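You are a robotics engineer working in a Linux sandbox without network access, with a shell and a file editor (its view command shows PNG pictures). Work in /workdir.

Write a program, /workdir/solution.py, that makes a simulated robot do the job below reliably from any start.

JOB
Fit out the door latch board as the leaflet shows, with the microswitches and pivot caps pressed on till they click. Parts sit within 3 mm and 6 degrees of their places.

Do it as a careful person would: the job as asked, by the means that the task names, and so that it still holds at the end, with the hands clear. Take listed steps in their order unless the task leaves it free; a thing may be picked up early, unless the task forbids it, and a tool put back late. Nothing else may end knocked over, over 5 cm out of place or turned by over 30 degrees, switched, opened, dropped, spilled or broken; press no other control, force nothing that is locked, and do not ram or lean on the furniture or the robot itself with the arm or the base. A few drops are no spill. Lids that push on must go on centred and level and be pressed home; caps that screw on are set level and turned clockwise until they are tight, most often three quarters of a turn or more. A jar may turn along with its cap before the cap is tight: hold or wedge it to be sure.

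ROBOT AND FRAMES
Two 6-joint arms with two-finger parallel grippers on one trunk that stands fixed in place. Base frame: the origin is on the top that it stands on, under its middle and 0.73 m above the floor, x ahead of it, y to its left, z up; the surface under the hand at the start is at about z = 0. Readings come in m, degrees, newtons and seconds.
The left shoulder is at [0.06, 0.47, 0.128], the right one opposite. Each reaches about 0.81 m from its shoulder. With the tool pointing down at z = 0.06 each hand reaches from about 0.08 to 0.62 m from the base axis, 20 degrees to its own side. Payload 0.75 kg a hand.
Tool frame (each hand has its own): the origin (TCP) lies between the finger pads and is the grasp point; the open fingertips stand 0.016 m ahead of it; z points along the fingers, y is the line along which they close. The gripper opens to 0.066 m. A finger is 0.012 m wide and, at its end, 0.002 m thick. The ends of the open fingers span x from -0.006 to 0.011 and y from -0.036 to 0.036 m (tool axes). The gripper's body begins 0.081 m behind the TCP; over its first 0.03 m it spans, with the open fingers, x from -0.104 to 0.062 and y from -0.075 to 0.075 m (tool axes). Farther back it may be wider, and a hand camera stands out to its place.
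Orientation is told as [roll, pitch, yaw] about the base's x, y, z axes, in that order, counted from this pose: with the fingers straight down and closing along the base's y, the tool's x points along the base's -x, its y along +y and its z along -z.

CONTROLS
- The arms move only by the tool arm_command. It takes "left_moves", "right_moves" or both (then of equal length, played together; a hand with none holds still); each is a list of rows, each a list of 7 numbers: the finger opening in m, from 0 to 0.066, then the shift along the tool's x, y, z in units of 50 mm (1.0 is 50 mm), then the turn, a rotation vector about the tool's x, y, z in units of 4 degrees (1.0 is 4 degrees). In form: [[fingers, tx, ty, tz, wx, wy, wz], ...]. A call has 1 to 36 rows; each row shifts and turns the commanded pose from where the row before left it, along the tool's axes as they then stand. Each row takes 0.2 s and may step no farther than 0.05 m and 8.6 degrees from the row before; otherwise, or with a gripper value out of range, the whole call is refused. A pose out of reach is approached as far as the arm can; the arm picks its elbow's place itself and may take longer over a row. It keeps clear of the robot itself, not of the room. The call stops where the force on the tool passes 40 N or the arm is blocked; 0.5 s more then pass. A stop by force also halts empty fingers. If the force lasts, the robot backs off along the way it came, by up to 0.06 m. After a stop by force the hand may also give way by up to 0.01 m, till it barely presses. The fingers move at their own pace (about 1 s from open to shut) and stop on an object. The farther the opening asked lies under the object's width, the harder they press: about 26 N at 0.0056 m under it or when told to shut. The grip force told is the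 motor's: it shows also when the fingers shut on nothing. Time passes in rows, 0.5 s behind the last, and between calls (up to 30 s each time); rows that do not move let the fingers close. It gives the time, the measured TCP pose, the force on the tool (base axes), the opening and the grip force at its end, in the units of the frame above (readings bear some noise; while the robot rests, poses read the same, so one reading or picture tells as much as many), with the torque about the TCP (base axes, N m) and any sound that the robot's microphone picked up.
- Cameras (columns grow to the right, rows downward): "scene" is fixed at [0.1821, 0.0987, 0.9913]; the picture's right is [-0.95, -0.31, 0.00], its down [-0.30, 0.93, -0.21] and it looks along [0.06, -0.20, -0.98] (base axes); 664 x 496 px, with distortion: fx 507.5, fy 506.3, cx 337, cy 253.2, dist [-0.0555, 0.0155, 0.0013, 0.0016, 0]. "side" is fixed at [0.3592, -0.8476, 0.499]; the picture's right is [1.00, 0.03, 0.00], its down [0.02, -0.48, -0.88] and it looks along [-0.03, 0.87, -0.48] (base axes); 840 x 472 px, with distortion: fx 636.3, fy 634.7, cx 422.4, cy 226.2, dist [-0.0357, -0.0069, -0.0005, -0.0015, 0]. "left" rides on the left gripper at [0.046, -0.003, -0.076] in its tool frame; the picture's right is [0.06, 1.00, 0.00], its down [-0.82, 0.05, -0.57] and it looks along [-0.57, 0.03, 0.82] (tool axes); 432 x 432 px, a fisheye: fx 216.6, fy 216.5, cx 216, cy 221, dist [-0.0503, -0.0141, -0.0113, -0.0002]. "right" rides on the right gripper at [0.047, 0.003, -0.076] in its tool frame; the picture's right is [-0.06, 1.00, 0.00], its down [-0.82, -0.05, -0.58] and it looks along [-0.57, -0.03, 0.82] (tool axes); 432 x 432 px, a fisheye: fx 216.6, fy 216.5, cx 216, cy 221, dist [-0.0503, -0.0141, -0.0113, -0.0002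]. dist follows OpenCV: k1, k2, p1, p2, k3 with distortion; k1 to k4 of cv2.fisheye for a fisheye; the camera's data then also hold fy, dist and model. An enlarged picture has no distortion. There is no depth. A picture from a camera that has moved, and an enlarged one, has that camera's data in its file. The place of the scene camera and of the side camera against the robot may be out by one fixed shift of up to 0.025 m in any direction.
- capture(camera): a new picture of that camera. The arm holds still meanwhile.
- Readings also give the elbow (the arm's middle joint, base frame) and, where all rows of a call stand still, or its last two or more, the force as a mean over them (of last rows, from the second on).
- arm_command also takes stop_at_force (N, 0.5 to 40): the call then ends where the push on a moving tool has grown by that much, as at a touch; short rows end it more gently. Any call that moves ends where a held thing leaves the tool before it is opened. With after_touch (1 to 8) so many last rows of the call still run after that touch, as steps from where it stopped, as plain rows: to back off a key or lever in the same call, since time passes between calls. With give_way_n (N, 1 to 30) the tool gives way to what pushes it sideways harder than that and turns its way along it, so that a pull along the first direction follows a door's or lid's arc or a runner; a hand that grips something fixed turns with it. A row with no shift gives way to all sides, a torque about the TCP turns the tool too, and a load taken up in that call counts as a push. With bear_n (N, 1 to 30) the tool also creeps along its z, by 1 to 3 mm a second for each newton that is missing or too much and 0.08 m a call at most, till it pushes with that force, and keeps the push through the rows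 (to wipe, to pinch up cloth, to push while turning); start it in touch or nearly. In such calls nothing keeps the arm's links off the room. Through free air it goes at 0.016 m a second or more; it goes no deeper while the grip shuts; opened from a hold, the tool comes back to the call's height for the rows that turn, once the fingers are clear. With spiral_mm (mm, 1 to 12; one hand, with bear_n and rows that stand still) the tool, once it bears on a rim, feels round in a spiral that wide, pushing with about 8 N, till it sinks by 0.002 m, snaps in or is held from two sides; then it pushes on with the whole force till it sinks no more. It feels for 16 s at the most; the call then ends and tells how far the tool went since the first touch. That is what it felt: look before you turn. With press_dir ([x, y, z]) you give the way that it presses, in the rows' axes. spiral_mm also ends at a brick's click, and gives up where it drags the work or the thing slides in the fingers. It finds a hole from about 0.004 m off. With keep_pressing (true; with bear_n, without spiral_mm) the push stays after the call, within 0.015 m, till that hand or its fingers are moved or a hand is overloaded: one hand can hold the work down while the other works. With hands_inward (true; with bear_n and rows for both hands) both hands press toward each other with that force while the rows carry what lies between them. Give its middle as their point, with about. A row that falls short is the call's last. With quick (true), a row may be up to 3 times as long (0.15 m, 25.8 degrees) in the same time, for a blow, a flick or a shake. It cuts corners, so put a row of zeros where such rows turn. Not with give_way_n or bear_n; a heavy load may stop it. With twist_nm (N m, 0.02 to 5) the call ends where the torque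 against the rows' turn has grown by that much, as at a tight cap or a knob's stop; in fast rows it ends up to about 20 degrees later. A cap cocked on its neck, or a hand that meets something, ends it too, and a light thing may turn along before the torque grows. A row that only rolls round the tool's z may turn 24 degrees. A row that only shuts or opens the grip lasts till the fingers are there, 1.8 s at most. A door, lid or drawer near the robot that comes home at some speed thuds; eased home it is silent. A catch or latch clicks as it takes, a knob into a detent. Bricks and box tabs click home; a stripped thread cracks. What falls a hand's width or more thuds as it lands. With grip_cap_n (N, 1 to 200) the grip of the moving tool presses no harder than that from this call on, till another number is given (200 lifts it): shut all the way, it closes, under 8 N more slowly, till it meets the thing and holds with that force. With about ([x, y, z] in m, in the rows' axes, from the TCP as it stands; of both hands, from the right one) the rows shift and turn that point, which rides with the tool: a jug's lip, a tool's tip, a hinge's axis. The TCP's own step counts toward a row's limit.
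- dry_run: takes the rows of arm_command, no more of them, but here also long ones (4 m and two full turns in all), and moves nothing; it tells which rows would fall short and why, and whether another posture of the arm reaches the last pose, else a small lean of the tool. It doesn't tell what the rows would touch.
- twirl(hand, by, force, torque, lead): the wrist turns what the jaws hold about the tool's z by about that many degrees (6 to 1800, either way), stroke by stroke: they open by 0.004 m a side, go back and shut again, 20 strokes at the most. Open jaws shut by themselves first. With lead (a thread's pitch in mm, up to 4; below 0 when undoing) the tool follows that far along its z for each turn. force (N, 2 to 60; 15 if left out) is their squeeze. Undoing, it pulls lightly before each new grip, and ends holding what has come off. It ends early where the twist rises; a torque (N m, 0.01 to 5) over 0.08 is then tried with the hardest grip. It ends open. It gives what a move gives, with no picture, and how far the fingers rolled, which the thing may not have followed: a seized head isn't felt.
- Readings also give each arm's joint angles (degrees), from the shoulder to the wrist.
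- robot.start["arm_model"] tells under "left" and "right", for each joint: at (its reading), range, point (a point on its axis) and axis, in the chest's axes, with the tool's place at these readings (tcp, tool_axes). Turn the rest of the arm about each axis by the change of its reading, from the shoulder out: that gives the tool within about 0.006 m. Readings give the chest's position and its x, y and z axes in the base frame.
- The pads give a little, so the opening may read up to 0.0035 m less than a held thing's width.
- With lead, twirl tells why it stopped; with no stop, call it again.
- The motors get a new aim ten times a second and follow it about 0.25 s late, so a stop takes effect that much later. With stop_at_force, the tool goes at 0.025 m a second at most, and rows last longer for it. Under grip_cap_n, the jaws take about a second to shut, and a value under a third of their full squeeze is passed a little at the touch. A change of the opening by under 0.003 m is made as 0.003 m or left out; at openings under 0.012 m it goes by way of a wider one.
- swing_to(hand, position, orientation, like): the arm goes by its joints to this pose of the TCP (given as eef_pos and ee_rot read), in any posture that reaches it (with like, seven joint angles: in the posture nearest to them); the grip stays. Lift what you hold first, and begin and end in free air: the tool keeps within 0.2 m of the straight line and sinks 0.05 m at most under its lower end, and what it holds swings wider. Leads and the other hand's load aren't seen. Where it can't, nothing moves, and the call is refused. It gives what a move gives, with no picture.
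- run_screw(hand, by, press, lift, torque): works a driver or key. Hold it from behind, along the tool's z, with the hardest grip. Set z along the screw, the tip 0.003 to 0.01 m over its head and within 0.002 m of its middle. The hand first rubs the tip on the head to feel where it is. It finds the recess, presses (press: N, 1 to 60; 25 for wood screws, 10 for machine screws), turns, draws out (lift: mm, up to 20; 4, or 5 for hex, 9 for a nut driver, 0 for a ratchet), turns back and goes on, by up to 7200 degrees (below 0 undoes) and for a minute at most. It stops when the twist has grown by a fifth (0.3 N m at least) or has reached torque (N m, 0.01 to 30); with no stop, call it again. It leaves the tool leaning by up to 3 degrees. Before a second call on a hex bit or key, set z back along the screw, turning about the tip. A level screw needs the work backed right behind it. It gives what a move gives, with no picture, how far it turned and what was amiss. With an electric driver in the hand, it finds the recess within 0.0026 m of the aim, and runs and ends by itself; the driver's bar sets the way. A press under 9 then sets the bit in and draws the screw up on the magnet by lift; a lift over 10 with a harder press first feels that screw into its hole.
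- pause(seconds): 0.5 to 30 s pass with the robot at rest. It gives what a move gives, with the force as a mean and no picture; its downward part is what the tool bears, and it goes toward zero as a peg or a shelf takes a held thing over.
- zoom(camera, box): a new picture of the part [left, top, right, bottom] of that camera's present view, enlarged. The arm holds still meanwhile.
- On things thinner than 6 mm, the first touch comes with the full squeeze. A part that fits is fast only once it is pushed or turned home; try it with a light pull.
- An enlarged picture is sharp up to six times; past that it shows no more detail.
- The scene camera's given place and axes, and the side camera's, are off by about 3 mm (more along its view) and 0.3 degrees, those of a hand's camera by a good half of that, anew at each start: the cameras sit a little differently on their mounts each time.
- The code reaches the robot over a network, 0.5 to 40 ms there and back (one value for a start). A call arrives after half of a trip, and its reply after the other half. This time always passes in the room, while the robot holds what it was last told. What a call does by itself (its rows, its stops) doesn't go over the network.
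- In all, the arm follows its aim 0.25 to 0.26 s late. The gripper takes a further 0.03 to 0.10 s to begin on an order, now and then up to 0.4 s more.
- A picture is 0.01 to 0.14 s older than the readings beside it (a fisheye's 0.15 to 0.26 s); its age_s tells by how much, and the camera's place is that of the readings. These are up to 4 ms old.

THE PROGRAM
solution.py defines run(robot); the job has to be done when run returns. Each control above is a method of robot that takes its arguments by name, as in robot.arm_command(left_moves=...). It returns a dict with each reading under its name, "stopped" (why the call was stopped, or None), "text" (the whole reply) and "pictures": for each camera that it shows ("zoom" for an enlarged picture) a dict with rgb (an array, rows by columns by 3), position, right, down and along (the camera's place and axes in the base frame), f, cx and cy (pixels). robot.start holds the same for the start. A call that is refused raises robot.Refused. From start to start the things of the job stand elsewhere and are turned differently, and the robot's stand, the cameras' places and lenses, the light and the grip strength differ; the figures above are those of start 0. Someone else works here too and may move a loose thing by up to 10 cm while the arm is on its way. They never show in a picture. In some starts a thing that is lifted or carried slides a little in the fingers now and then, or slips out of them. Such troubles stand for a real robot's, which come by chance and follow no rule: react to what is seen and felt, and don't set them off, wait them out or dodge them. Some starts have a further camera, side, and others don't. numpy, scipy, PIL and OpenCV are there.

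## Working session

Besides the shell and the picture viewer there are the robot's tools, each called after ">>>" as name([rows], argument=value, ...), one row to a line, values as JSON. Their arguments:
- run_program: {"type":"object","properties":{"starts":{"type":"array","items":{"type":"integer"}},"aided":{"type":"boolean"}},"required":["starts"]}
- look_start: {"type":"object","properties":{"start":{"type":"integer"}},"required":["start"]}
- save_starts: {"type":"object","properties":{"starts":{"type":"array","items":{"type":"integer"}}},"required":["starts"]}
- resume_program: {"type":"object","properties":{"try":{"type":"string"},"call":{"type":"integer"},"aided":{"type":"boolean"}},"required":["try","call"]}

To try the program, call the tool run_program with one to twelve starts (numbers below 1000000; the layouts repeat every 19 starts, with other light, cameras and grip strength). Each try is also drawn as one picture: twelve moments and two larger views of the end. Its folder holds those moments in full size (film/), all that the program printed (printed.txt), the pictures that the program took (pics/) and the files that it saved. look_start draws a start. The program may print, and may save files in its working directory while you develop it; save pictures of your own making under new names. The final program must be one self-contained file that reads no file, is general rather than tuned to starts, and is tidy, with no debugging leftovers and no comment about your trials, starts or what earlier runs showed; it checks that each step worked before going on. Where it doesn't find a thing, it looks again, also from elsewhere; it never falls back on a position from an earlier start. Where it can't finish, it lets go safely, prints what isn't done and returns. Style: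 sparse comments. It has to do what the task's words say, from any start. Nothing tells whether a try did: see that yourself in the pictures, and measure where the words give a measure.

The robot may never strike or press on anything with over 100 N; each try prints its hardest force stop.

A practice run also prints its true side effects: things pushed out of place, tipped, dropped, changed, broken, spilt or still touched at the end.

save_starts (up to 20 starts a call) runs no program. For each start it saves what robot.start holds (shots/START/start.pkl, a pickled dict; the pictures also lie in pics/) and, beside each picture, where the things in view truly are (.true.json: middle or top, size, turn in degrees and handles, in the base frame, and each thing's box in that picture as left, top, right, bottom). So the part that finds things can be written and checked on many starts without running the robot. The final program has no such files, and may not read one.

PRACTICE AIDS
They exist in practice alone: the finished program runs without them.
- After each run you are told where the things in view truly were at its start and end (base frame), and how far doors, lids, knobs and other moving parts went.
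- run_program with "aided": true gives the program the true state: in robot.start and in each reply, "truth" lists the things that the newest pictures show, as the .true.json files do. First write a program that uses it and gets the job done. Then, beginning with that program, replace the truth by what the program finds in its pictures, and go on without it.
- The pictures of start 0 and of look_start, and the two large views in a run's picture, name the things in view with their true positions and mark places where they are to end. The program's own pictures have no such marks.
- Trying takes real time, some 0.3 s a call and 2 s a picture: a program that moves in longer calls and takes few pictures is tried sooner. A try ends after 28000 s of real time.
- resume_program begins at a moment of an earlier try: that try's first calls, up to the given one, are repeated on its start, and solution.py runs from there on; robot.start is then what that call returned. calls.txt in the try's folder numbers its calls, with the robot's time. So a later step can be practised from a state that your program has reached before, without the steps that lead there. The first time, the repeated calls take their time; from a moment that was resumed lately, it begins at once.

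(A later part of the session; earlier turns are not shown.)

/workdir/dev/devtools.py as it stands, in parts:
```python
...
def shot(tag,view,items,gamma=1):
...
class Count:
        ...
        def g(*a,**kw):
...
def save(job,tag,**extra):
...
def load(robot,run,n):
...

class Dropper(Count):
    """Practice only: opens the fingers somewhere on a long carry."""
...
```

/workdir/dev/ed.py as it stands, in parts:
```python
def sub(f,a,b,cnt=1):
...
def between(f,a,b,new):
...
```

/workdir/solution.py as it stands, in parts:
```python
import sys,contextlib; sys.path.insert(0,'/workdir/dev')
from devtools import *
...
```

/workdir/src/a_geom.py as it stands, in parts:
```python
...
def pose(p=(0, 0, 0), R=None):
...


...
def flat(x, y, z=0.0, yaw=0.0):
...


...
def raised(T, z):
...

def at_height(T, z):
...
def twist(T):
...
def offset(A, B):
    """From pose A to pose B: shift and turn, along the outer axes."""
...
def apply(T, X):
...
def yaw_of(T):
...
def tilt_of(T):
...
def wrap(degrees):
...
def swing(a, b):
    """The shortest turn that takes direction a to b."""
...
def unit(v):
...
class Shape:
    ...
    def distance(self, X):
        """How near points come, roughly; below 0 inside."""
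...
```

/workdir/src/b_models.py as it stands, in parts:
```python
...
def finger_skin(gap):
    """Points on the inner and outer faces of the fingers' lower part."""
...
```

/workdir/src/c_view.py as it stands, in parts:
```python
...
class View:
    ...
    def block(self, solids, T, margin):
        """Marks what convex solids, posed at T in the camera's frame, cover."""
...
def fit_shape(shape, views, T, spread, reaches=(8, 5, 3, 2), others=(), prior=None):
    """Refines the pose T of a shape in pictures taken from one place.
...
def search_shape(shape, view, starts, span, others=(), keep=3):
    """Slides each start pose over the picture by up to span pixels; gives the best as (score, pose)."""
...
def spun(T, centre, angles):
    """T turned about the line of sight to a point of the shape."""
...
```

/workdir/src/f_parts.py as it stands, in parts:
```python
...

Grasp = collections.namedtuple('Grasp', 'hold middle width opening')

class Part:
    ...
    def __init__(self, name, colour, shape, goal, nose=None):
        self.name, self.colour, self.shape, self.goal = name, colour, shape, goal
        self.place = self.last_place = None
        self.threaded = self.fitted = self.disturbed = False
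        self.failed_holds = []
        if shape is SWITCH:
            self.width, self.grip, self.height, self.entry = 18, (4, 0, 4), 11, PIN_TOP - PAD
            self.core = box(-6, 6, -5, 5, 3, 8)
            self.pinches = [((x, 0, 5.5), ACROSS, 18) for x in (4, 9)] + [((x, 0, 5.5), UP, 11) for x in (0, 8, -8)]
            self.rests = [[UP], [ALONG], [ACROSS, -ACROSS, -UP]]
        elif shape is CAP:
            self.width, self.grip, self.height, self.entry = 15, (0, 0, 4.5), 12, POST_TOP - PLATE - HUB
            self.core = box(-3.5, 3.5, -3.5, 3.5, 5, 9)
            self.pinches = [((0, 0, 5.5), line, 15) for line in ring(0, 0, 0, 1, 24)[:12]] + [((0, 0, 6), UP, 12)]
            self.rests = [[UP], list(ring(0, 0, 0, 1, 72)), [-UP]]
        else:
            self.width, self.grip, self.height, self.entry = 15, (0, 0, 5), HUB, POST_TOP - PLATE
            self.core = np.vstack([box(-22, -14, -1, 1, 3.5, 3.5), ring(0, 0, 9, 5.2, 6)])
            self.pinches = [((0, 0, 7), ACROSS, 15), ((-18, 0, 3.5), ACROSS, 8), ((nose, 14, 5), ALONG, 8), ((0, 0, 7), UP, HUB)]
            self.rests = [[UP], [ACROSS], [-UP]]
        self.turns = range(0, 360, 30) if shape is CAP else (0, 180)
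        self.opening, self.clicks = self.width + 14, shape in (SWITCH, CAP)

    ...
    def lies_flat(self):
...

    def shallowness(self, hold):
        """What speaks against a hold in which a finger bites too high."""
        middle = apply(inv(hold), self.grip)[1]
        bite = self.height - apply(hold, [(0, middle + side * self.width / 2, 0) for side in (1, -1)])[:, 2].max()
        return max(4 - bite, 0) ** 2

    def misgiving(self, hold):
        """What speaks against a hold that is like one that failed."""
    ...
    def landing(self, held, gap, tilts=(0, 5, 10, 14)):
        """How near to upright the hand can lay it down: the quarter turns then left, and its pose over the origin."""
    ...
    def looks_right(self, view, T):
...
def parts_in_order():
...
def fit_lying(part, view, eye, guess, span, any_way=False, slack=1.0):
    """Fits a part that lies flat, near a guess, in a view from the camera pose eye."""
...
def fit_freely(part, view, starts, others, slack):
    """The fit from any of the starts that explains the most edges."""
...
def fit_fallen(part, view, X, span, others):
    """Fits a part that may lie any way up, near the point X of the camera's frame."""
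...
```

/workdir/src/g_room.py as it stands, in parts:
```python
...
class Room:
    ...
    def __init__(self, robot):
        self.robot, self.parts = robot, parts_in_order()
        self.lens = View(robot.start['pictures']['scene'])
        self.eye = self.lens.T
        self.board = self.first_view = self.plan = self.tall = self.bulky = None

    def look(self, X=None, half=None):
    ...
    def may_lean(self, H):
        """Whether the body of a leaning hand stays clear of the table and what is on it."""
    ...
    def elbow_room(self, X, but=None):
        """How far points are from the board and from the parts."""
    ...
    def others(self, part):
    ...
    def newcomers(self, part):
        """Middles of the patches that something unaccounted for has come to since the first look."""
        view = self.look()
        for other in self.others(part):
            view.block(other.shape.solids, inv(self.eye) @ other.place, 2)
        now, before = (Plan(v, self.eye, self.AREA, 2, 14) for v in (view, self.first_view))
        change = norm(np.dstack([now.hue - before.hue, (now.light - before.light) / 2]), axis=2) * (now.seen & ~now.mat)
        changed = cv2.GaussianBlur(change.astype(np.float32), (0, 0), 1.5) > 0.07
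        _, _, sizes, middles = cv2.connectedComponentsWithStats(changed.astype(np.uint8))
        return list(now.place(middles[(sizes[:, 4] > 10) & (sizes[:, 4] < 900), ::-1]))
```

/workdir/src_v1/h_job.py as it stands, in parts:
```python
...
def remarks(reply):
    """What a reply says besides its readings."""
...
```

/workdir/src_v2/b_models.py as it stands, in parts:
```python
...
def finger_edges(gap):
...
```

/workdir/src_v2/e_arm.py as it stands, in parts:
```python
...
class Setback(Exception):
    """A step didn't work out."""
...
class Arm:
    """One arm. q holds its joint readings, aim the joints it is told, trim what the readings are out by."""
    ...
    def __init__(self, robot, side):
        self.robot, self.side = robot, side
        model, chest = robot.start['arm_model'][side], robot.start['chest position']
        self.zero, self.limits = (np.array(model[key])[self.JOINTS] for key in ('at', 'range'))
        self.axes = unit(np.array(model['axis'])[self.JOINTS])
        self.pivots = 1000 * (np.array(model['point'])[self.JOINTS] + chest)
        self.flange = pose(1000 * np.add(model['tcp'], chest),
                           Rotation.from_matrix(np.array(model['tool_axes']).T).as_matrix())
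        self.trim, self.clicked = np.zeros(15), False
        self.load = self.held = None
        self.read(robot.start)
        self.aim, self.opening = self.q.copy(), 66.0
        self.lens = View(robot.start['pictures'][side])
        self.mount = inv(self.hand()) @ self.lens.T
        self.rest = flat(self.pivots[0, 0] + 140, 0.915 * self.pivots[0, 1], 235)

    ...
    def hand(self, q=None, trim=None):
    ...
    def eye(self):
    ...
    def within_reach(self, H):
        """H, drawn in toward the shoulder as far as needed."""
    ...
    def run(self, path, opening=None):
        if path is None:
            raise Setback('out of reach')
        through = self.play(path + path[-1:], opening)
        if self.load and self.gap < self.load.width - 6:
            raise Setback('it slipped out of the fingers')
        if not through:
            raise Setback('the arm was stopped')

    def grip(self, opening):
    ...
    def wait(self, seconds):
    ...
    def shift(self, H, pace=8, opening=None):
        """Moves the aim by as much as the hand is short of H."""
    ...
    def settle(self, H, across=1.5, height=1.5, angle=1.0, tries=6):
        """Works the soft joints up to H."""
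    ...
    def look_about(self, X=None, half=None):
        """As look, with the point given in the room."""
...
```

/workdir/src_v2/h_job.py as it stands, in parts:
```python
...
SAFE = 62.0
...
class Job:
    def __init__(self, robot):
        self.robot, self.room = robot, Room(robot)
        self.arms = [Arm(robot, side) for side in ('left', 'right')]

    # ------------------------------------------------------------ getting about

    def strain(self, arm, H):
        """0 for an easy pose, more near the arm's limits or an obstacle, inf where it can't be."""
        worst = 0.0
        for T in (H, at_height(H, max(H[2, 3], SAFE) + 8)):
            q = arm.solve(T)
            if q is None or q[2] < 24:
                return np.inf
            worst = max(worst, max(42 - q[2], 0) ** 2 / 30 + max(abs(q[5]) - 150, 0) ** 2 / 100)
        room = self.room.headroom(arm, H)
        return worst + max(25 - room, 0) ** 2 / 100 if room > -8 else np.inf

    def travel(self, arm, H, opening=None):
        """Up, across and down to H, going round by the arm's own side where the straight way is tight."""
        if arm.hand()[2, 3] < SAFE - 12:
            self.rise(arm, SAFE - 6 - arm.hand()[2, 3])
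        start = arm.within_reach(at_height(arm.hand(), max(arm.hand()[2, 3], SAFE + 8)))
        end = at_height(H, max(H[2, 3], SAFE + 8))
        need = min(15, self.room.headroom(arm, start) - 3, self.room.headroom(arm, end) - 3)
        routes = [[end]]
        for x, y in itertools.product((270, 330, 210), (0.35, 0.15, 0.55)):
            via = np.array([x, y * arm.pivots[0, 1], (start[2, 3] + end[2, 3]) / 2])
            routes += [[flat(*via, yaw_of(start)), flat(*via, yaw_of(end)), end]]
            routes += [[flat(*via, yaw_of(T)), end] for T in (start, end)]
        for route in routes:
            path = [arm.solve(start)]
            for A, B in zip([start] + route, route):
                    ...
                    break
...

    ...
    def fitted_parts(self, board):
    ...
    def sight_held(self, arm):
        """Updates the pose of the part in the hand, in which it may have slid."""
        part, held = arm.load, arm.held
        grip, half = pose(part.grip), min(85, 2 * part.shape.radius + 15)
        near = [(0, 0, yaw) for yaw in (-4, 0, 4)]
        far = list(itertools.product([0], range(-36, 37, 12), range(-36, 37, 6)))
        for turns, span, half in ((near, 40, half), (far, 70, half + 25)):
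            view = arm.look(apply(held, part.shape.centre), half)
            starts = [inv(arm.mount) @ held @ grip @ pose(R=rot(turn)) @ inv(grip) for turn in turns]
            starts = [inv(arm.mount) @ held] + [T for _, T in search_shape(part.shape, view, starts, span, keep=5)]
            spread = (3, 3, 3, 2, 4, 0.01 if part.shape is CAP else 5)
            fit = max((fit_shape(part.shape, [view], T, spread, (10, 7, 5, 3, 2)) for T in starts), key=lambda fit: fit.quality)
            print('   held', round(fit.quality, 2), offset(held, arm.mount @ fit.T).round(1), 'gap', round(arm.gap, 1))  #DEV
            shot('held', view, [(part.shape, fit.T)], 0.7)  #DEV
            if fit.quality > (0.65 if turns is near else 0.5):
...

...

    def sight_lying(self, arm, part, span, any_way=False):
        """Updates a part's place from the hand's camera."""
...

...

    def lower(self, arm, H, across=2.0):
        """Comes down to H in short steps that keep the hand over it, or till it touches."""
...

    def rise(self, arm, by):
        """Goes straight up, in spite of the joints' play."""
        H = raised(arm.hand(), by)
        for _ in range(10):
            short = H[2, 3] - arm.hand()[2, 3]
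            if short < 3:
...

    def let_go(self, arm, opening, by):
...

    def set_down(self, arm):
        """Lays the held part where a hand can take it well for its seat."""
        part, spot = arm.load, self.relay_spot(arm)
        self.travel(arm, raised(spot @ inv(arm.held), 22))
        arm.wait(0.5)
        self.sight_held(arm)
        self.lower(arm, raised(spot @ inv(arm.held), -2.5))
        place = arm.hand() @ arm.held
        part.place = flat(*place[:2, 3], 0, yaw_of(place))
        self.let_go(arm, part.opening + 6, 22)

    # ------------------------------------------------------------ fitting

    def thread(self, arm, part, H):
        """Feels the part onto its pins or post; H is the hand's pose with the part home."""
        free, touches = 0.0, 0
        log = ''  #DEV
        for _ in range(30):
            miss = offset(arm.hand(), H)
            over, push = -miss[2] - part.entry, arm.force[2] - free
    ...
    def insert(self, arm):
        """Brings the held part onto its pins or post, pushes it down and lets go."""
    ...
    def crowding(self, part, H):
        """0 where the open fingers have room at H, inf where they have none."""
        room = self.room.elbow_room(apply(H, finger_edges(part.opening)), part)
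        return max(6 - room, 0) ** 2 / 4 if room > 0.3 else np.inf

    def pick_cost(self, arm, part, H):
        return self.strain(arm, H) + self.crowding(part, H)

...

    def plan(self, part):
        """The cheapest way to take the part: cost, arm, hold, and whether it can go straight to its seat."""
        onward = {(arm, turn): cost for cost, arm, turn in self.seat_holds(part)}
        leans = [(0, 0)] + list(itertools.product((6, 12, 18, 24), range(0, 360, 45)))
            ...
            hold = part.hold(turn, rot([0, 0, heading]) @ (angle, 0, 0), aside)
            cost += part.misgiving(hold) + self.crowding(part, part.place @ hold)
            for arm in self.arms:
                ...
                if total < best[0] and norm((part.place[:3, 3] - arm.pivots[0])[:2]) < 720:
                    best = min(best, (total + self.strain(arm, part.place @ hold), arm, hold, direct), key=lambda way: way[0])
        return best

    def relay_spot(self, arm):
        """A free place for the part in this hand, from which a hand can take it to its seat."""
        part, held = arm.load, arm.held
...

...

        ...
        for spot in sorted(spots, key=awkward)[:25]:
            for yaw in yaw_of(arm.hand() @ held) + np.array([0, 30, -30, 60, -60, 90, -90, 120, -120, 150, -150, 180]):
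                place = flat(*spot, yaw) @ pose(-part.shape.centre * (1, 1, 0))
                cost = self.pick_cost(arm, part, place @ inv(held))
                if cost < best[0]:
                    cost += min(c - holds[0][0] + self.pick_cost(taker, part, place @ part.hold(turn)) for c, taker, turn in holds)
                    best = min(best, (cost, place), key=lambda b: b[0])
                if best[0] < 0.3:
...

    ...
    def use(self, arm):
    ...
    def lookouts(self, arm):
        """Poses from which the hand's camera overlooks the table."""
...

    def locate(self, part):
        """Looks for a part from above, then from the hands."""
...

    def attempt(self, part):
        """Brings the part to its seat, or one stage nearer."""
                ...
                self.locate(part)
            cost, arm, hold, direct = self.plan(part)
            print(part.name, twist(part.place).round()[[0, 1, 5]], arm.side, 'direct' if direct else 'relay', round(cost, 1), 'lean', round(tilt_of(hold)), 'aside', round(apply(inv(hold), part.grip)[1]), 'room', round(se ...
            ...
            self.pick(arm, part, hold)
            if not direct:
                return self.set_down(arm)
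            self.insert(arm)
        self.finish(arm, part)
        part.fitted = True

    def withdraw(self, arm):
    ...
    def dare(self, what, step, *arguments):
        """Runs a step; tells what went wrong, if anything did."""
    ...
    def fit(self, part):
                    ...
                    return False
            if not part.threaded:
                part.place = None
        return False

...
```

```bash
cd /workdir/dev && python - <<'E'
from ed import *
sub('f_parts.py',"'hold middle width opening'","'hold middle line width opening'")
sub('f_parts.py',"    def shallowness(",'''    def grasp(self, hold):
        return Grasp(hold, self.grip, unit(hold[:3, 1] * (1, 1, 0)), self.width, self.opening)

    def grasps_as_fallen(self):
        """Ways to take it as it lies, the cheapest first; those that bring it nearer to upright are far cheaper."""
        up, ways = self.place[2, :3], []
        for (middle, line, width), sign, pitch in itertools.product(self.pinches, (1, -1), range(-52, 37, 4)):
            if abs(up @ line) > 0.75:
                continue
            z = unit(up - (up @ line) * line)
            frame = pose(middle, np.c_[np.cross(sign * line, z), sign * line, z] @ rot([0, pitch, 0]))
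            turns_left, _ = self.landing(inv(frame @ pose((-PAD_MIDDLE, 0, 0))), width, (0, 6))
            for roll, ahead, (aside, play) in itertools.product((0, 12, -12, 24, -24), (0, 3, -3), ((0, 13), (4, 13), (-4, 13), (0, 7))):
                hold = frame @ pose(R=rot([roll, 0, 0])) @ pose((ahead - PAD_MIDDLE, aside, -1.5))
                cost = 20 * turns_left + tilt_of(self.place @ hold) / 20 + abs(roll) / 6 + (abs(ahead) + abs(aside) + 13 - play) / 3
                ways.append((cost + 8 / width, Grasp(hold, middle, sign * line, width, width + play)))
        return sorted(ways, key=lambda way: way[0])

    def shallowness(''')
sub('g_room.py',"""        for other in self.others(part):
            view.block(other.shape.solids, inv(self.eye) @ other.place, 2)
""","""        for other in self.others(part):
            if other.disturbed:
                view.block(other.shape.solids, inv(self.eye) @ other.place, 2)
""")
sub('e_arm.py',"self.load = self.held = None","self.load = self.held = self.grasp = None")
sub('e_arm.py',"self.gap < self.load.width - 6","self.gap < 0.55 * self.grasp.width")
h='h_job.py'
sub(h,"""        self.arms = [Arm(robot, side) for side in ('left', 'right')]
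""","""        self.arms = [Arm(robot, side) for side in ('left', 'right')]
        self.outlook = 0
""")
sub(h,"if room > -8 else np.inf","if room > -8 and self.room.may_lean(H) else np.inf")
sub(h,"""        if arm.hand()[2, 3] < SAFE - 12:
            self.rise(arm, SAFE - 6 - arm.hand()[2, 3])
        start = arm.within_reach(at_height(arm.hand(), max(arm.hand()[2, 3], SAFE + 8)))
        end = at_height(H, max(H[2, 3], SAFE + 8))
""","""        height = SAFE + 8
        if arm.load:
            hang = max(T[2, 3] - apply(T @ arm.held, arm.load.shape.vertices)[:, 2].min() for T in (arm.hand(), H))
            height += max(hang - 8, 0)
        if arm.hand()[2, 3] < height - 20:
            self.rise(arm, height - 14 - arm.hand()[2, 3])
        start = arm.within_reach(at_height(arm.hand(), max(arm.hand()[2, 3], height)))
        end = at_height(H, max(H[2, 3], height))
""")
between(h,"        part, held = arm.load, arm.held\n        grip, half","            print('   held'",'''        part, held = arm.load, arm.held
        pads, half = pose((PAD_MIDDLE, 0, 1)), min(85, 2 * part.shape.radius + 15)
        squared = twist(pose(R=swing(held[:3, :3] @ arm.grasp.line, ACROSS)))[3:]
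        near = [(0, 0, yaw) for yaw in (-4, 0, 4)] + [squared / 2, squared]
        far = list(itertools.product([squared[0]], range(-36, 37, 12), range(-36, 37, 6)))
        for turns, span, half in ((near, 40, half), (far, 70, half + 25)):
            view = arm.look(apply(held, part.shape.centre), half)
            starts = [inv(arm.mount) @ pads @ pose(R=rot(turn)) @ inv(pads) @ held for turn in turns]
            starts = [inv(arm.mount) @ held] + [T for _, T in search_shape(part.shape, view, starts, span, keep=5)]
            spread = (3, 3, 3, 3, 4, 0.01 if part.shape is CAP else 5)
            fit = max((fit_shape(part.shape, [view], T, spread, (10, 7, 5, 3, 2)) for T in starts), key=lambda fit: fit.quality)
''')
between(h,"    def sight_lying(","    def lower(",'''    def look_near(self, arm, part, X, span):
        """An enlarged picture that holds the part if it is within span of the point X."""
        half = 230 * (part.shape.radius + span + 4) / norm(X - arm.eye()[:3, 3])
        return arm.look_about(X, np.clip(half, 40, 130))

    def in_the_way(self, arm):
        board = inv(arm.eye()) @ self.room.board
        return [(BOARD, board, -1.5)] + self.fitted_parts(board)

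    def sight_lying(self, arm, part, span):
        """Updates a part's place from the hand's camera."""
        view = self.look_near(arm, part, part.middle(), span)
        if part.lies_flat():
            fit = fit_lying(part, view, arm.eye(), at_height(part.place, 0), span)
        else:
            T = inv(arm.eye()) @ part.place
            starts = search_shape(part.shape, view, spun(T, part.shape.centre, (-8, 0, 8)), span * view.f[0] / norm(T[:3, 3]))
            fit = fit_freely(part, view, [T] + [start for _, start in starts], self.in_the_way(arm), 1.5)
        place = arm.eye() @ fit.T
        print('   lying', round(fit.quality, 2), offset(part.place, place).round(1))  #DEV
        shot('lying', view, [(part.shape, fit.T)])  #DEV
        if fit.quality < 0.58 or not part.looks_right(view, fit.T):
            raise Setback('it is not where it was')
        part.place = flat(*place[:3, 3], yaw_of(place)) if part.lies_flat() else place

    def pick(self, arm, part, grasp):
        def above(z):
            return raised(part.place @ grasp.hold, z)

        self.travel(arm, above(45), opening=grasp.opening)
        arm.wait(0.5)
        self.sight_lying(arm, part, 15)
        arm.shift(above(24))
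        arm.settle(above(20), 2, 4, 1.5, 3)
        self.sight_lying(arm, part, 5)
        part.failed_holds.append(grasp.hold)
        part.disturbed = True
        if part.lies_flat():
            self.lower(arm, above(0), 1.0 if self.crowding(part, above(0)) else 2.0)
        else:
            self.lower(arm, above(self.finger_room(part, grasp)[1]), 1.2)
        print('   at grip', offset(arm.hand(), above(0)).round(1), arm.force)  #DEV
        arm.grip(0)
        print('   gap', arm.gap, remarks(arm.reply))  #DEV
        if abs(arm.gap + 1.3 - grasp.width) > 2:
            raise Setback('the fingers missed it')
        arm.load, arm.grasp, arm.held, part.failed_holds = part, grasp, inv(arm.hand()) @ part.place, []
        arm.held[1, 3] -= apply(arm.held, grasp.middle)[1]
        self.rise(arm, 16 if part.lies_flat() else 26)
        if not self.sight_held(arm):
            raise Setback('it is not made out in the hand')

''')
between(h,"    def set_down(","    # ------------------------------------------------------------ fitting",'''    def set_down(self, arm):
        """Lays the held part where a hand can take it well: upright, or as near to that as the hand can turn it."""
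        part = arm.load
        turns_left, lie = part.landing(arm.held, arm.gap)
        spot = self.relay_spot(arm, lie)
        self.travel(arm, raised(spot @ inv(arm.held), 22))
        arm.wait(0.5)
        self.sight_held(arm)
        turns_left, lie = part.landing(arm.held, arm.gap)
        H = lie @ inv(arm.held)
        H = flat(*apply(spot, part.shape.centre)[:2], 0, yaw_of(arm.hand()) - yaw_of(H)) @ H
        print('   landing', turns_left, 'tilt', round(tilt_of(lie)), 'hand', round(tilt_of(H)), 'low', apply(lie, part.shape.vertices)[:, 2].min().round(1))  #DEV
        arm.settle(raised(H, 20), 6, 8, 3, 2)
        self.lower(arm, raised(H, -2.5))
        place = arm.hand() @ arm.held
        part.place = place if turns_left else flat(*place[:2, 3], 0, yaw_of(place))
        self.let_go(arm, part.opening + 6, 22)

''')
sub(h,"finger_edges(part.opening)","finger_skin(part.opening)")
sub(h,"    def pick_cost(",'''    def finger_room(self, part, grasp):
        """As crowding, for a fallen part; also how much higher the fingers had best stay."""
        skin, choices = apply(grasp.hold, finger_skin(grasp.opening)), []
        for lift in (0, 1.5, 3):
            X = apply(raised(part.place, lift), skin)
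            room = min(X[:, 2].min() + 0.5, self.room.elbow_room(X, part), part.shape.distance(apply(inv(part.place), X)) + 1)
            choices.append((lift ** 2 / 2 + max(3 - room, 0) ** 2 if room > 0.7 else np.inf, -lift))
        cost, lower = min(choices)
        return cost, -lower

    def pick_cost(''')
between(h,"    def plan(","        onward =",'''    def plan_fallen(self, part):
        """The cheapest way to take a part that doesn't lie flat: cost, arm, grasp."""
        best = (np.inf, None, None)
        for cost, grasp in part.grasps_as_fallen():
            if cost >= best[0]:
                break
            H = part.place @ grasp.hold
            if self.room.may_lean(raised(H, 1.5)):
                crowding, lift = self.finger_room(part, grasp)
                cost += crowding + part.misgiving(grasp.hold)
                for arm in self.arms:
                    if cost < best[0] and norm((H[:3, 3] - arm.pivots[0])[:2]) < 720:
                        best = min(best, (cost + self.strain(arm, raised(H, lift)), arm, grasp), key=lambda way: way[0])
        return best

    def plan(self, part):
        """The cheapest way to take the part: cost, arm, grasp, and whether it can go straight to its seat."""
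        if not part.lies_flat():
            return *self.plan_fallen(part), False
''')
sub(h,"cost += part.misgiving(hold) + self.crowding","cost += part.shallowness(hold) + part.misgiving(hold) + self.crowding")
sub(h,"""                    best = min(best, (total + self.strain(arm, part.place @ hold), arm, hold, direct), key=lambda way: way[0])
""","""                    total += self.strain(arm, part.place @ hold)
                    best = min(best, (total, arm, part.grasp(hold), direct), key=lambda way: way[0])
""")
sub(h,'''    def relay_spot(self, arm):
        """A free place for the part in this hand, from which a hand can take it to its seat."""''','''    def relay_spot(self, arm, lie):
        """A free place for the part in this hand, lying so, from which a hand can take it to its seat."""''')
sub(h,"yaw_of(arm.hand() @ held) + np.array(","yaw_of(arm.hand()) - yaw_of(lie @ inv(held)) + np.array(")
sub(h,"""                place = flat(*spot, yaw) @ pose(-part.shape.centre * (1, 1, 0))
""","""                place = flat(*spot, yaw) @ lie
""")
sub(h,"                if cost < best[0]:\n                    cost += min(","                if cost < best[0] and tilt_of(lie) < 30:\n                    cost += min(")
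sub(h,"""for c, taker, turn in holds)
                    best = min(best, (cost, place), key=lambda b: b[0])""","""for c, taker, turn in holds)
                best = min(best, (cost, place), key=lambda b: b[0])""")
between(h,"    def locate(","    def attempt(",'''    def inspect(self, part, spot):
        """Makes out how the part lies, if it is near a spot. Each time the hand looks from another side."""
        self.outlook += 110
        X = np.array([*spot, 22 if (np.abs(apply(inv(self.room.board), (*spot, 0))[:2]) < (132, 46)).all() else 8])
        choices = [(ahead / 20 + abs(wrap(yaw - self.outlook)) / 90, arm, flat(*spot, SAFE, yaw) @ pose((-ahead, 0, 0)))
                   for arm in self.arms for yaw in range(0, 360, 30) for ahead in (15, 50, 85)]
        cost, arm, H = min(((cost + self.strain(arm, H), arm, H) for cost, arm, H in choices), key=lambda choice: choice[0])
        if not np.isfinite(cost):
            return False
        self.use(arm)
        self.travel(arm, H, opening=66)
        arm.wait(0.5)
        span = 12 + part.shape.radius / 2
        view = self.look_near(arm, part, X, span)
        fit = fit_fallen(part, view, apply(inv(arm.eye()), X), span, self.in_the_way(arm))
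        place = arm.eye() @ fit.T
        middle = apply(place, part.shape.centre)
        print('   inspect', spot.round(), round(fit.quality, 2), fit.count, 'tilt', round(tilt_of(place)), apply(inv(self.room.board), middle).round(), part.looks_right(view, fit.T))  #DEV
        shot('inspect', view, [(part.shape, fit.T)])  #DEV
        if fit.quality < 0.63 or not part.looks_right(view, fit.T) or not -4 < middle[2] < 50:
            return False
        if any(norm(middle - other.middle()) < 9 for other in self.room.others(part) if other.shape is part.shape):
            return False
        part.place = place
        if tilt_of(place) < 15 and place[2, 3] < 6:
            level = fit_lying(part, view, arm.eye(), flat(*place[:2, 3], 0, yaw_of(place)), 6)
            if level.quality > fit.quality - 0.07:
                part.place = flat(*(arm.eye() @ level.T)[:2, 3], 0, yaw_of(arm.eye() @ level.T))
        return True

    def search_nearby(self, part):
        """Inspects what has changed near where the part was last, and then those places."""
        last = [apply(place, part.shape.centre)[:2] for place in part.trail[:-3:-1]]
        if not last:
            return False
        spots = sorted(self.room.newcomers(part), key=lambda spot: norm(spot - last[0]))
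        return any(self.inspect(part, spot) for spot in [s for s in spots if norm(s - last[0]) < 300][:3] + last)

    def locate(self, part):
        """Looks for a part from above, then from the hands. One that has been handled may lie any way up."""
        handled, part.disturbed = part.disturbed, True
        self.use(None)
        if handled and self.search_nearby(part):
            return
        self.use(None)
        if self.room.find(part, self.room.look, self.room.eye) or (not handled and self.search_nearby(part)):
            return
        for arm in self.arms:
            self.use(arm)
            for H in self.lookouts(arm):
                self.travel(arm, H, opening=66)
                arm.wait(0.5)
                if self.room.find(part, arm.look_about, arm.eye(), 4):
                    return
        save(self, 'lost', part=self.room.parts.index(part))  #DEV
        raise Setback('it is not found')

''')
between(h,"            cost, arm, hold, direct = self.plan(part)","            if not direct:",'''            cost, arm, grasp, direct = self.plan(part)
            if not np.isfinite(cost):
                save(self, 'stuck', part=self.room.parts.index(part))  #DEV
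                raise Setback('the fingers cannot get at it')
            print(part.name, apply(inv(self.room.board), part.middle()).round(), 'tilt', round(tilt_of(part.place)), arm.side, 'direct' if direct else 'relay', round(cost, 1), 'lean', round(tilt_of(part.place @ grasp.hold)), 'aside', round(apply(inv(grasp.hold), grasp.middle)[1]), 'pinch', grasp.middle, grasp.width, grasp.opening)  #DEV
            self.use(arm)
            self.pick(arm, part, grasp)
''')
sub(h,"""            self.set_down(arm)
        arm.load = None
""","""            self.set_down(arm)
        elif arm.load:
            arm.load.trail.append(arm.load.place)
            arm.load.place, arm.load = arm.hand() @ arm.held, None
""")
sub(h,"""            if not part.threaded:
                part.place = None
""","""            if part.place is not None and not part.threaded:
                part.trail.append(part.place)
                part.place = None
""")
sub(h,"for _ in range(10):\n            if self.dare(part.name","for _ in range(14):\n            if self.dare(part.name")
sub('f_parts.py',"""        self.place = self.last_place = None
        self.threaded = self.fitted = self.disturbed = False
        self.failed_holds = []
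""","""        self.place, self.trail, self.failed_holds = None, [], []
        self.threaded = self.fitted = self.disturbed = False
""")
E
cat > drop2.py <<'E'
import sys,contextlib; sys.path.insert(0,'/workdir/dev')
from devtools import *
def run(robot):
    r=Dropper(robot,seed=int(robot.start['pictures']['scene']['position'][0]*1e6));job=Job(r);r.job=job
    fit=job.fit
    def fit2(part):
        r.armed=part if r.rng.random()<0.75 else None
        return fit(part)
    job.fit=fit2
    find=job.room.newcomers
    def newcomers(part):
        out=find(part);things=r.truth['things'] if isinstance(r.truth,dict) else r.truth
        for t in things:
            if t['name']==part.name.replace('first ','').replace('second ',''):
                print('   TRUTH',t['name'],apply(inv(job.room.board),1000*np.array(t['centre'])+np.r_[np.mean([a.trim[:2] for a in job.arms],0),0]).round(),'tilt',t['tilt'])
        return out
    job.room.newcomers=newcomers
    import devtools,core
    def save2(job,tag,**extra):
        del job.fit,job.room.newcomers
        devtools.save(job,tag,**extra)
        job.fit=fit2;job.room.newcomers=newcomers
    core.save=save2
    with open('out.txt','w',buffering=1) as f, contextlib.redirect_stdout(f):
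        try: job.run()
        finally: print('FITTED',sum(p.fitted for p in job.room.parts))
E
cp drop2.py ../solution.py; OMP_NUM_THREADS=1 python -c "
from devtools import *
import time
P=parts_in_order()
for p in P[2:6]:
  for R in (rot([0,0,0.1])@rot([3,0,0]),rot([180,0,0]),rot([90,0,0]),rot([0,-90,0])):
    p.place=pose((300,0,10),R);t=time.time();W=p.grasps_as_fallen();c,g=W[0];print(p.name,len(W),round(c,1),g.middle,g.width,round(tilt_of(p.place@g.hold)),'%.1fs'%(time.time()-t))
"
```

```text
blue microswitch 5520 0.6 (4, 0, 5.5) 18 3 0.1s
blue microswitch 5520 21.6 (9, 0, 5.5) 18 24 0.2s
blue microswitch 8280 21.9 (8, 0, 5.5) 11 24 0.2s
blue microswitch 13800 2.0 (4, 0, 5.5) 18 32 0.3s
orange latch lever 8280 0.7 (0, 0, 7) 15 3 0.2s
orange latch lever 8280 22.2 (-46, 14, 5) 8 24 0.2s
orange latch lever 5520 2.6 (-46, 14, 5) 8 32 0.1s
orange latch lever 8280 2.1 (0, 0, 7) 15 32 0.2s
yellow latch lever 8280 0.7 (0, 0, 7) 15 3 0.2s
yellow latch lever 8280 22.2 (24, 14, 5) 8 24 0.2s
yellow latch lever 5520 2.6 (24, 14, 5) 8 32 0.2s
yellow latch lever 8280 2.1 (0, 0, 7) 15 32 0.2s
first pivot cap 33120 0.5 (0, 0, 5.5) 15 0 0.8s
first pivot cap 33120 22.1 (0, 0, 5.5) 15 32 0.9s
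first pivot cap 22080 2.1 (0, 0, 5.5) 15 32 0.6s
first pivot cap 22080 2.1 (0, 0, 5.5) 15 32 0.6s
```

>>> run_program(starts=[4011,4012,4013,4014,4015,4016], aided=true)

```text
start 4011: the program crashed; ended at 0 s after 0 calls; force stops 0; side effects: none; picture: runs/026_start4011/film.png
truly, at the start (base frame, m): orange latch lever middle [0.251, -0.2, 0.007], turned 6.0 degrees; yellow latch lever middle [0.223, 0.164, 0.007], turned 30.0 degrees; grey microswitch middle [0.155, 0.201, 0.006], turned -88.0 degrees; red microswitch middle [0.45, -0.143, 0.006], turned -78.0 degrees; blue microswitch middle [0.483, 0.108, 0.006], turned 73.0 degrees; pivot cap middle [0.144, 0.143, 0.006], turned 63.0 degrees; pivot cap middle [0.397, -0.118, 0.006], turned -66.0 degrees; fan wheel middle [0.374, 0.431, 0.024], turned -90.0 degrees; leaflet middle [0.645, 0.024, 0.133], turned -89.0 degrees; terminal cover middle [0.259, 0.44, 0.007], turned -90.0 degrees; diode carton middle [0.639, -0.29, 0.025], turned -99.0 degrees; orange thrust collar middle [0.259, 0.495, 0.004], turned -90.0 degrees; thumb nut middle [0.389, 0.53, 0.01], turned -90.0 degrees; blue spacer middle [0.259, 0.54, 0.01], turned -90.0 degrees
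truly, at the end (base frame, m): orange latch lever middle [0.251, -0.2, 0.007], turned 6.0 degrees; yellow latch lever middle [0.223, 0.164, 0.007], turned 30.0 degrees; grey microswitch middle [0.155, 0.201, 0.006], turned -88.0 degrees; red microswitch middle [0.45, -0.143, 0.006], turned -78.0 degrees; blue microswitch middle [0.483, 0.108, 0.006], turned 73.0 degrees; pivot cap middle [0.144, 0.143, 0.006], turned 63.0 degrees; pivot cap middle [0.397, -0.118, 0.006], turned -66.0 degrees; fan wheel middle [0.374, 0.431, 0.024], turned -90.0 degrees; leaflet middle [0.645, 0.024, 0.133], turned -89.0 degrees; terminal cover middle [0.259, 0.44, 0.007], turned -90.0 degrees; diode carton middle [0.639, -0.29, 0.025], turned -99.0 degrees; orange thrust collar middle [0.259, 0.495, 0.004], turned -90.0 degrees; thumb nut middle [0.389, 0.53, 0.01], turned -90.0 degrees; blue spacer middle [0.259, 0.54, 0.01], turned -90.0 degrees
Traceback (most recent call last):
  File "solution.py", line 4, in run
    r=Dropper(robot,seed=int(robot.start['pictures']['scene']['position'][0]*1e6));job=Job(r);r.job=job
  File "/workdir/dev/devtools.py", line 32, in __init__
    super().__init__(robot,n);s.armed=None;s.rng=np.random.default_rng(seed);s.job=None;s.truth={}
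                                                 ~~~~~~~~~~~~~~~~~~~~~^^^^^^
  File "numpy/random/_generator.pyx", line 5082, in numpy.random._generator.default_rng
  File "numpy/random/_pcg64.pyx", line 123, in numpy.random._pcg64.PCG64.__init__
  File "numpy/random/bit_generator.pyx", line 535, in numpy.random.bit_generator.BitGenerator.__init__
  File "numpy/random/bit_generator.pyx", line 315, in numpy.random.bit_generator.SeedSequence.__init__
  File "numpy/random/bit_generator.pyx", line 389, in numpy.random.bit_generator.SeedSequence.get_assembled_entropy
  File "numpy/random/bit_generator.pyx", line 140, in numpy.random.bit_generator._coerce_to_uint32_array
  File "numpy/random/bit_generator.pyx", line 70, in numpy.random.bit_generator._int_to_uint32_array
ValueError: expected non-negative integer

start 4012: the program ran to its end; ended at 1292 s after 1005 calls; force stops 0; side effects: none; picture: runs/026_start4012/film.png
truly, at the start (base frame, m): orange latch lever middle [0.477, -0.047, 0.007], turned 37.0 degrees; yellow latch lever middle [0.466, 0.112, 0.007], turned 30.0 degrees; grey microswitch middle [0.342, 0.215, 0.006], turned -120.0 degrees; red microswitch middle [0.466, -0.166, 0.006], turned -52.0 degrees; blue microswitch middle [0.224, -0.011, 0.006], turned 111.0 degrees; pivot cap middle [0.275, -0.015, 0.006], turned 16.0 degrees; pivot cap middle [0.517, -0.212, 0.006], turned 159.0 degrees; fan wheel middle [0.374, 0.381, 0.024], turned -90.0 degrees; terminal cover middle [0.259, 0.39, 0.007], turned -90.0 degrees; leaflet middle [0.651, 0.022, 0.133], turned -89.0 degrees; orange thrust collar middle [0.259, 0.445, 0.004], turned -90.0 degrees; thumb nut middle [0.389, 0.48, 0.01], turned -90.0 degrees; fuse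 carton middle [0.639, 0.34, 0.018], turned -84.0 degrees; blue spacer middle [0.259, 0.49, 0.01], turned -90.0 degrees; gold bearing strap middle [0.324, 0.51, 0.006], turned -95.0 degrees; thumb nut middle [0.389, 0.535, 0.01], turned -90.0 degrees
truly, at the end (base frame, m): orange latch lever middle [0.352, 0.083, 0.023], turned -90.0 degrees; yellow latch lever middle [0.351, -0.039, 0.023], turned -90.0 degrees; grey microswitch middle [0.378, 0.093, 0.025], turned -90.0 degrees; red microswitch middle [0.36, 0.007, 0.025], turned -90.0 degrees; blue microswitch middle [0.379, -0.069, 0.025], turned -90.0 degrees; pivot cap middle [0.345, 0.06, 0.037], turned -167.0 degrees; pivot cap middle [0.345, -0.032, 0.037], turned 118.0 degrees; blue spacer middle [0.259, 0.49, 0.01], turned -90.0 degrees; orange thrust collar middle [0.259, 0.445, 0.004], turned -90.0 degrees; terminal cover middle [0.259, 0.39, 0.007], turned -90.0 degrees; blue spacer middle [0.259, 0.535, 0.01], turned -90.0 degrees; gold bearing strap middle [0.324, 0.51, 0.006], turned -95.0 degrees; fan wheel middle [0.374, 0.381, 0.024], turned -90.0 degrees; thumb nut middle [0.389, 0.48, 0.01], turned -90.0 degrees; thumb nut middle [0.389, 0.535, 0.01], turned -90.0 degrees; fan bracket middle [0.354, 0.66, 0.049], turned -90.0 degrees

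start 4013: the program crashed; ended at 0 s after 0 calls; force stops 0; side effects: none; picture: runs/026_start4013/film.png
truly, at the start (base frame, m): orange latch lever middle [0.417, 0.011, 0.007], turned 106.0 degrees; yellow latch lever middle [0.213, -0.042, 0.007], turned -89.0 degrees; grey microswitch middle [0.1, 0.017, 0.006], turned 83.0 degrees; red microswitch middle [0.28, -0.281, 0.006], turned 173.0 degrees; blue microswitch middle [0.406, 0.091, 0.006], turned 47.0 degrees; pivot cap middle [0.402, -0.195, 0.006], turned -173.0 degrees; pivot cap middle [0.263, -0.399, 0.006], turned 152.0 degrees; leaflet middle [0.624, -0.034, 0.133], turned -88.0 degrees; fan wheel middle [0.324, 0.331, 0.024], turned -90.0 degrees; terminal cover middle [0.209, 0.34, 0.007], turned -90.0 degrees; fuse carton middle [0.589, 0.29, 0.018], turned -84.0 degrees; orange thrust collar middle [0.209, 0.395, 0.004], turned -90.0 degrees; thumb nut middle [0.339, 0.43, 0.01], turned -90.0 degrees
truly, at the end (base frame, m): orange latch lever middle [0.417, 0.011, 0.007], turned 106.0 degrees; yellow latch lever middle [0.213, -0.042, 0.007], turned -89.0 degrees; grey microswitch middle [0.1, 0.017, 0.006], turned 83.0 degrees; red microswitch middle [0.28, -0.281, 0.006], turned 173.0 degrees; blue microswitch middle [0.406, 0.091, 0.006], turned 47.0 degrees; pivot cap middle [0.402, -0.195, 0.006], turned -173.0 degrees; pivot cap middle [0.263, -0.399, 0.006], turned 152.0 degrees; leaflet middle [0.624, -0.034, 0.133], turned -88.0 degrees; fan wheel middle [0.324, 0.331, 0.024], turned -90.0 degrees; terminal cover middle [0.209, 0.34, 0.007], turned -90.0 degrees; fuse carton middle [0.589, 0.29, 0.018], turned -84.0 degrees; orange thrust collar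 middle [0.209, 0.395, 0.004], turned -90.0 degrees; thumb nut middle [0.339, 0.43, 0.01], turned -90.0 degrees
Traceback (most recent call last):
  File "solution.py", line 4, in run
    r=Dropper(robot,seed=int(robot.start['pictures']['scene']['position'][0]*1e6));job=Job(r);r.job=job
  File "/workdir/dev/devtools.py", line 32, in __init__
    super().__init__(robot,n);s.armed=None;s.rng=np.random.default_rng(seed);s.job=None;s.truth={}
                                                 ~~~~~~~~~~~~~~~~~~~~~^^^^^^
  File "numpy/random/_generator.pyx", line 5082, in numpy.random._generator.default_rng
  File "numpy/random/_pcg64.pyx", line 123, in numpy.random._pcg64.PCG64.__init__
  File "numpy/random/bit_generator.pyx", line 535, in numpy.random.bit_generator.BitGenerator.__init__
  File "numpy/random/bit_generator.pyx", line 315, in numpy.random.bit_generator.SeedSequence.__init__
  File "numpy/random/bit_generator.pyx", line 389, in numpy.random.bit_generator.SeedSequence.get_assembled_entropy
  File "numpy/random/bit_generator.pyx", line 140, in numpy.random.bit_generator._coerce_to_uint32_array
  File "numpy/random/bit_generator.pyx", line 70, in numpy.random.bit_generator._int_to_uint32_array
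ValueError: expected non-negative integer

start 4014: the program ran to its end; ended at 1010 s after 826 calls; force stops 0; side effects: none; picture: runs/026_start4014/film.png
truly, at the start (base frame, m): orange latch lever middle [0.471, -0.178, 0.007], turned 161.0 degrees; yellow latch lever middle [0.366, 0.229, 0.007], turned -168.0 degrees; grey microswitch middle [0.44, 0.201, 0.006], turned -147.0 degrees; red microswitch middle [0.223, -0.086, 0.006], turned 175.0 degrees; blue microswitch middle [0.24, 0.212, 0.006], turned -167.0 degrees; pivot cap middle [0.12, -0.024, 0.006], turned 2.0 degrees; pivot cap middle [0.276, -0.143, 0.006], turned -134.0 degrees; fan wheel middle [0.374, 0.381, 0.024], turned -90.0 degrees; terminal cover middle [0.259, 0.39, 0.007], turned -90.0 degrees; leaflet middle [0.646, 0.036, 0.133], turned -93.0 degrees; orange thrust collar middle [0.259, 0.445, 0.004], turned -90.0 degrees; thumb nut middle [0.389, 0.48, 0.01], turned -90.0 degrees; blue spacer middle [0.259, 0.49, 0.01], turned -90.0 degrees; diode carton middle [0.639, -0.34, 0.025], turned -99.0 degrees; fuse carton middle [0.639, 0.34, 0.018], turned -84.0 degrees; gold bearing strap middle [0.324, 0.51, 0.006], turned -95.0 degrees
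truly, at the end (base frame, m): orange latch lever middle [0.351, 0.083, 0.023], turned -90.0 degrees; yellow latch lever middle [0.351, -0.039, 0.023], turned -90.0 degrees; grey microswitch middle [0.378, 0.093, 0.025], turned -90.0 degrees; red microswitch middle [0.36, 0.007, 0.025], turned -90.0 degrees; blue microswitch middle [0.379, -0.069, 0.025], turned -90.0 degrees; pivot cap middle [0.345, 0.06, 0.037], turned -57.0 degrees; pivot cap middle [0.345, -0.032, 0.037], turned -75.0 degrees; blue spacer middle [0.259, 0.49, 0.01], turned -90.0 degrees; orange thrust collar middle [0.259, 0.445, 0.004], turned -90.0 degrees; terminal cover middle [0.259, 0.39, 0.007], turned -90.0 degrees; blue spacer middle [0.259, 0.535, 0.01], turned -90.0 degrees; gold bearing strap middle [0.324, 0.51, 0.006], turned -95.0 degrees; fan wheel middle [0.374, 0.381, 0.024], turned -90.0 degrees; thumb nut middle [0.389, 0.48, 0.01], turned -90.0 degrees; thumb nut middle [0.389, 0.535, 0.01], turned -90.0 degrees; fan bracket middle [0.354, 0.66, 0.049], turned -90.0 degrees

start 4015: the program crashed; ended at 0 s after 0 calls; force stops 0; side effects: none; picture: runs/026_start4015/film.png
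truly, at the start (base frame, m): orange latch lever middle [0.172, -0.041, 0.007], turned 157.0 degrees; yellow latch lever middle [0.448, -0.123, 0.007], turned 97.0 degrees; grey microswitch middle [0.245, 0.131, 0.006], turned 11.0 degrees; red microswitch middle [0.436, -0.22, 0.006], turned 163.0 degrees; blue microswitch middle [0.24, 0.058, 0.006], turned -168.0 degrees; pivot cap middle [0.39, -0.254, 0.006], turned 31.0 degrees; pivot cap middle [0.421, -0.341, 0.006], turned 86.0 degrees; fan wheel middle [0.374, 0.331, 0.024], turned -90.0 degrees; leaflet middle [0.645, -0.046, 0.133], turned -89.0 degrees; terminal cover middle [0.259, 0.34, 0.007], turned -90.0 degrees; orange thrust collar middle [0.259, 0.395, 0.004], turned -90.0 degrees; diode carton middle [0.639, -0.39, 0.025], turned -99.0 degrees; fuse carton middle [0.639, 0.29, 0.018], turned -84.0 degrees; thumb nut middle [0.389, 0.43, 0.01], turned -90.0 degrees; blue spacer middle [0.259, 0.44, 0.01], turned -90.0 degrees
truly, at the end (base frame, m): orange latch lever middle [0.172, -0.041, 0.007], turned 157.0 degrees; yellow latch lever middle [0.448, -0.123, 0.007], turned 97.0 degrees; grey microswitch middle [0.245, 0.131, 0.006], turned 11.0 degrees; red microswitch middle [0.436, -0.22, 0.006], turned 163.0 degrees; blue microswitch middle [0.24, 0.058, 0.006], turned -168.0 degrees; pivot cap middle [0.39, -0.254, 0.006], turned 31.0 degrees; pivot cap middle [0.421, -0.341, 0.006], turned 86.0 degrees; fan wheel middle [0.374, 0.331, 0.024], turned -90.0 degrees; leaflet middle [0.645, -0.046, 0.133], turned -89.0 degrees; terminal cover middle [0.259, 0.34, 0.007], turned -90.0 degrees; orange thrust collar middle [0.259, 0.395, 0.004], turned -90.0 degrees; diode carton middle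 [0.639, -0.39, 0.025], turned -99.0 degrees; fuse carton middle [0.639, 0.29, 0.018], turned -84.0 degrees; thumb nut middle [0.389, 0.43, 0.01], turned -90.0 degrees; blue spacer middle [0.259, 0.44, 0.01], turned -90.0 degrees
Traceback (most recent call last):
  File "solution.py", line 4, in run
    r=Dropper(robot,seed=int(robot.start['pictures']['scene']['position'][0]*1e6));job=Job(r);r.job=job
  File "/workdir/dev/devtools.py", line 32, in __init__
    super().__init__(robot,n);s.armed=None;s.rng=np.random.default_rng(seed);s.job=None;s.truth={}
                                                 ~~~~~~~~~~~~~~~~~~~~~^^^^^^
  File "numpy/random/_generator.pyx", line 5082, in numpy.random._generator.default_rng
  File "numpy/random/_pcg64.pyx", line 123, in numpy.random._pcg64.PCG64.__init__
  File "numpy/random/bit_generator.pyx", line 535, in numpy.random.bit_generator.BitGenerator.__init__
  File "numpy/random/bit_generator.pyx", line 315, in numpy.random.bit_generator.SeedSequence.__init__
  File "numpy/random/bit_generator.pyx", line 389, in numpy.random.bit_generator.SeedSequence.get_assembled_entropy
  File "numpy/random/bit_generator.pyx", line 140, in numpy.random.bit_generator._coerce_to_uint32_array
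  File "numpy/random/bit_generator.pyx", line 70, in numpy.random.bit_generator._int_to_uint32_array
ValueError: expected non-negative integer

start 4016: the program crashed; ended at 0 s after 0 calls; force stops 0; side effects: none; picture: runs/026_start4016/film.png
truly, at the start (base frame, m): orange latch lever middle [0.288, -0.336, 0.007], turned -127.0 degrees; yellow latch lever middle [0.387, 0.183, 0.007], turned -109.0 degrees; grey microswitch middle [0.119, -0.111, 0.006], turned -114.0 degrees; red microswitch middle [0.36, -0.26, 0.006], turned 28.0 degrees; blue microswitch middle [0.218, 0.133, 0.006], turned 44.0 degrees; pivot cap middle [0.17, -0.153, 0.006], turned 70.0 degrees; pivot cap middle [0.193, -0.001, 0.006], turned 136.0 degrees; leaflet middle [0.581, 0.008, 0.133], turned -84.0 degrees; fan wheel middle [0.324, 0.331, 0.024], turned -90.0 degrees; diode carton middle [0.589, -0.39, 0.025], turned -99.0 degrees; terminal cover middle [0.209, 0.34, 0.007], turned -90.0 degrees; fuse carton middle [0.589, 0.29, 0.018], turned -84.0 degrees; orange thrust collar middle [0.209, 0.395, 0.004], turned -90.0 degrees; thumb nut middle [0.339, 0.43, 0.01], turned -90.0 degrees; coupler carton middle [0.579, -0.52, 0.03], turned -87.0 degrees; foot carton middle [0.689, -0.38, 0.025], turned -86.0 degrees
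truly, at the end (base frame, m): orange latch lever middle [0.288, -0.336, 0.007], turned -127.0 degrees; yellow latch lever middle [0.387, 0.183, 0.007], turned -109.0 degrees; grey microswitch middle [0.119, -0.111, 0.006], turned -114.0 degrees; red microswitch middle [0.36, -0.26, 0.006], turned 28.0 degrees; blue microswitch middle [0.218, 0.133, 0.006], turned 44.0 degrees; pivot cap middle [0.17, -0.153, 0.006], turned 70.0 degrees; pivot cap middle [0.193, -0.001, 0.006], turned 136.0 degrees; leaflet middle [0.581, 0.008, 0.133], turned -84.0 degrees; fan wheel middle [0.324, 0.331, 0.024], turned -90.0 degrees; diode carton middle [0.589, -0.39, 0.025], turned -99.0 degrees; terminal cover middle [0.209, 0.34, 0.007], turned -90.0 degrees; fuse carton middle [0.589, 0.29, 0.018], turned -84.0 degrees; orange thrust collar middle [0.209, 0.395, 0.004], turned -90.0 degrees; thumb nut middle [0.339, 0.43, 0.01], turned -90.0 degrees; coupler carton middle [0.579, -0.52, 0.03], turned -87.0 degrees; foot carton middle [0.689, -0.38, 0.025], turned -86.0 degrees
Traceback (most recent call last):
  File "solution.py", line 4, in run
    r=Dropper(robot,seed=int(robot.start['pictures']['scene']['position'][0]*1e6));job=Job(r);r.job=job
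  File "/workdir/dev/devtools.py", line 32, in __init__
    super().__init__(robot,n);s.armed=None;s.rng=np.random.default_rng(seed);s.job=None;s.truth={}
                                                 ~~~~~~~~~~~~~~~~~~~~~^^^^^^
  File "numpy/random/_generator.pyx", line 5082, in numpy.random._generator.default_rng
  File "numpy/random/_pcg64.pyx", line 123, in numpy.random._pcg64.PCG64.__init__
  File "numpy/random/bit_generator.pyx", line 535, in numpy.random.bit_generator.BitGenerator.__init__
  File "numpy/random/bit_generator.pyx", line 315, in numpy.random.bit_generator.SeedSequence.__init__
  File "numpy/random/bit_generator.pyx", line 389, in numpy.random.bit_generator.SeedSequence.get_assembled_entropy
  File "numpy/random/bit_generator.pyx", line 140, in numpy.random.bit_generator._coerce_to_uint32_array
  File "numpy/random/bit_generator.pyx", line 70, in numpy.random.bit_generator._int_to_uint32_array
ValueError: expected non-negative integer
```

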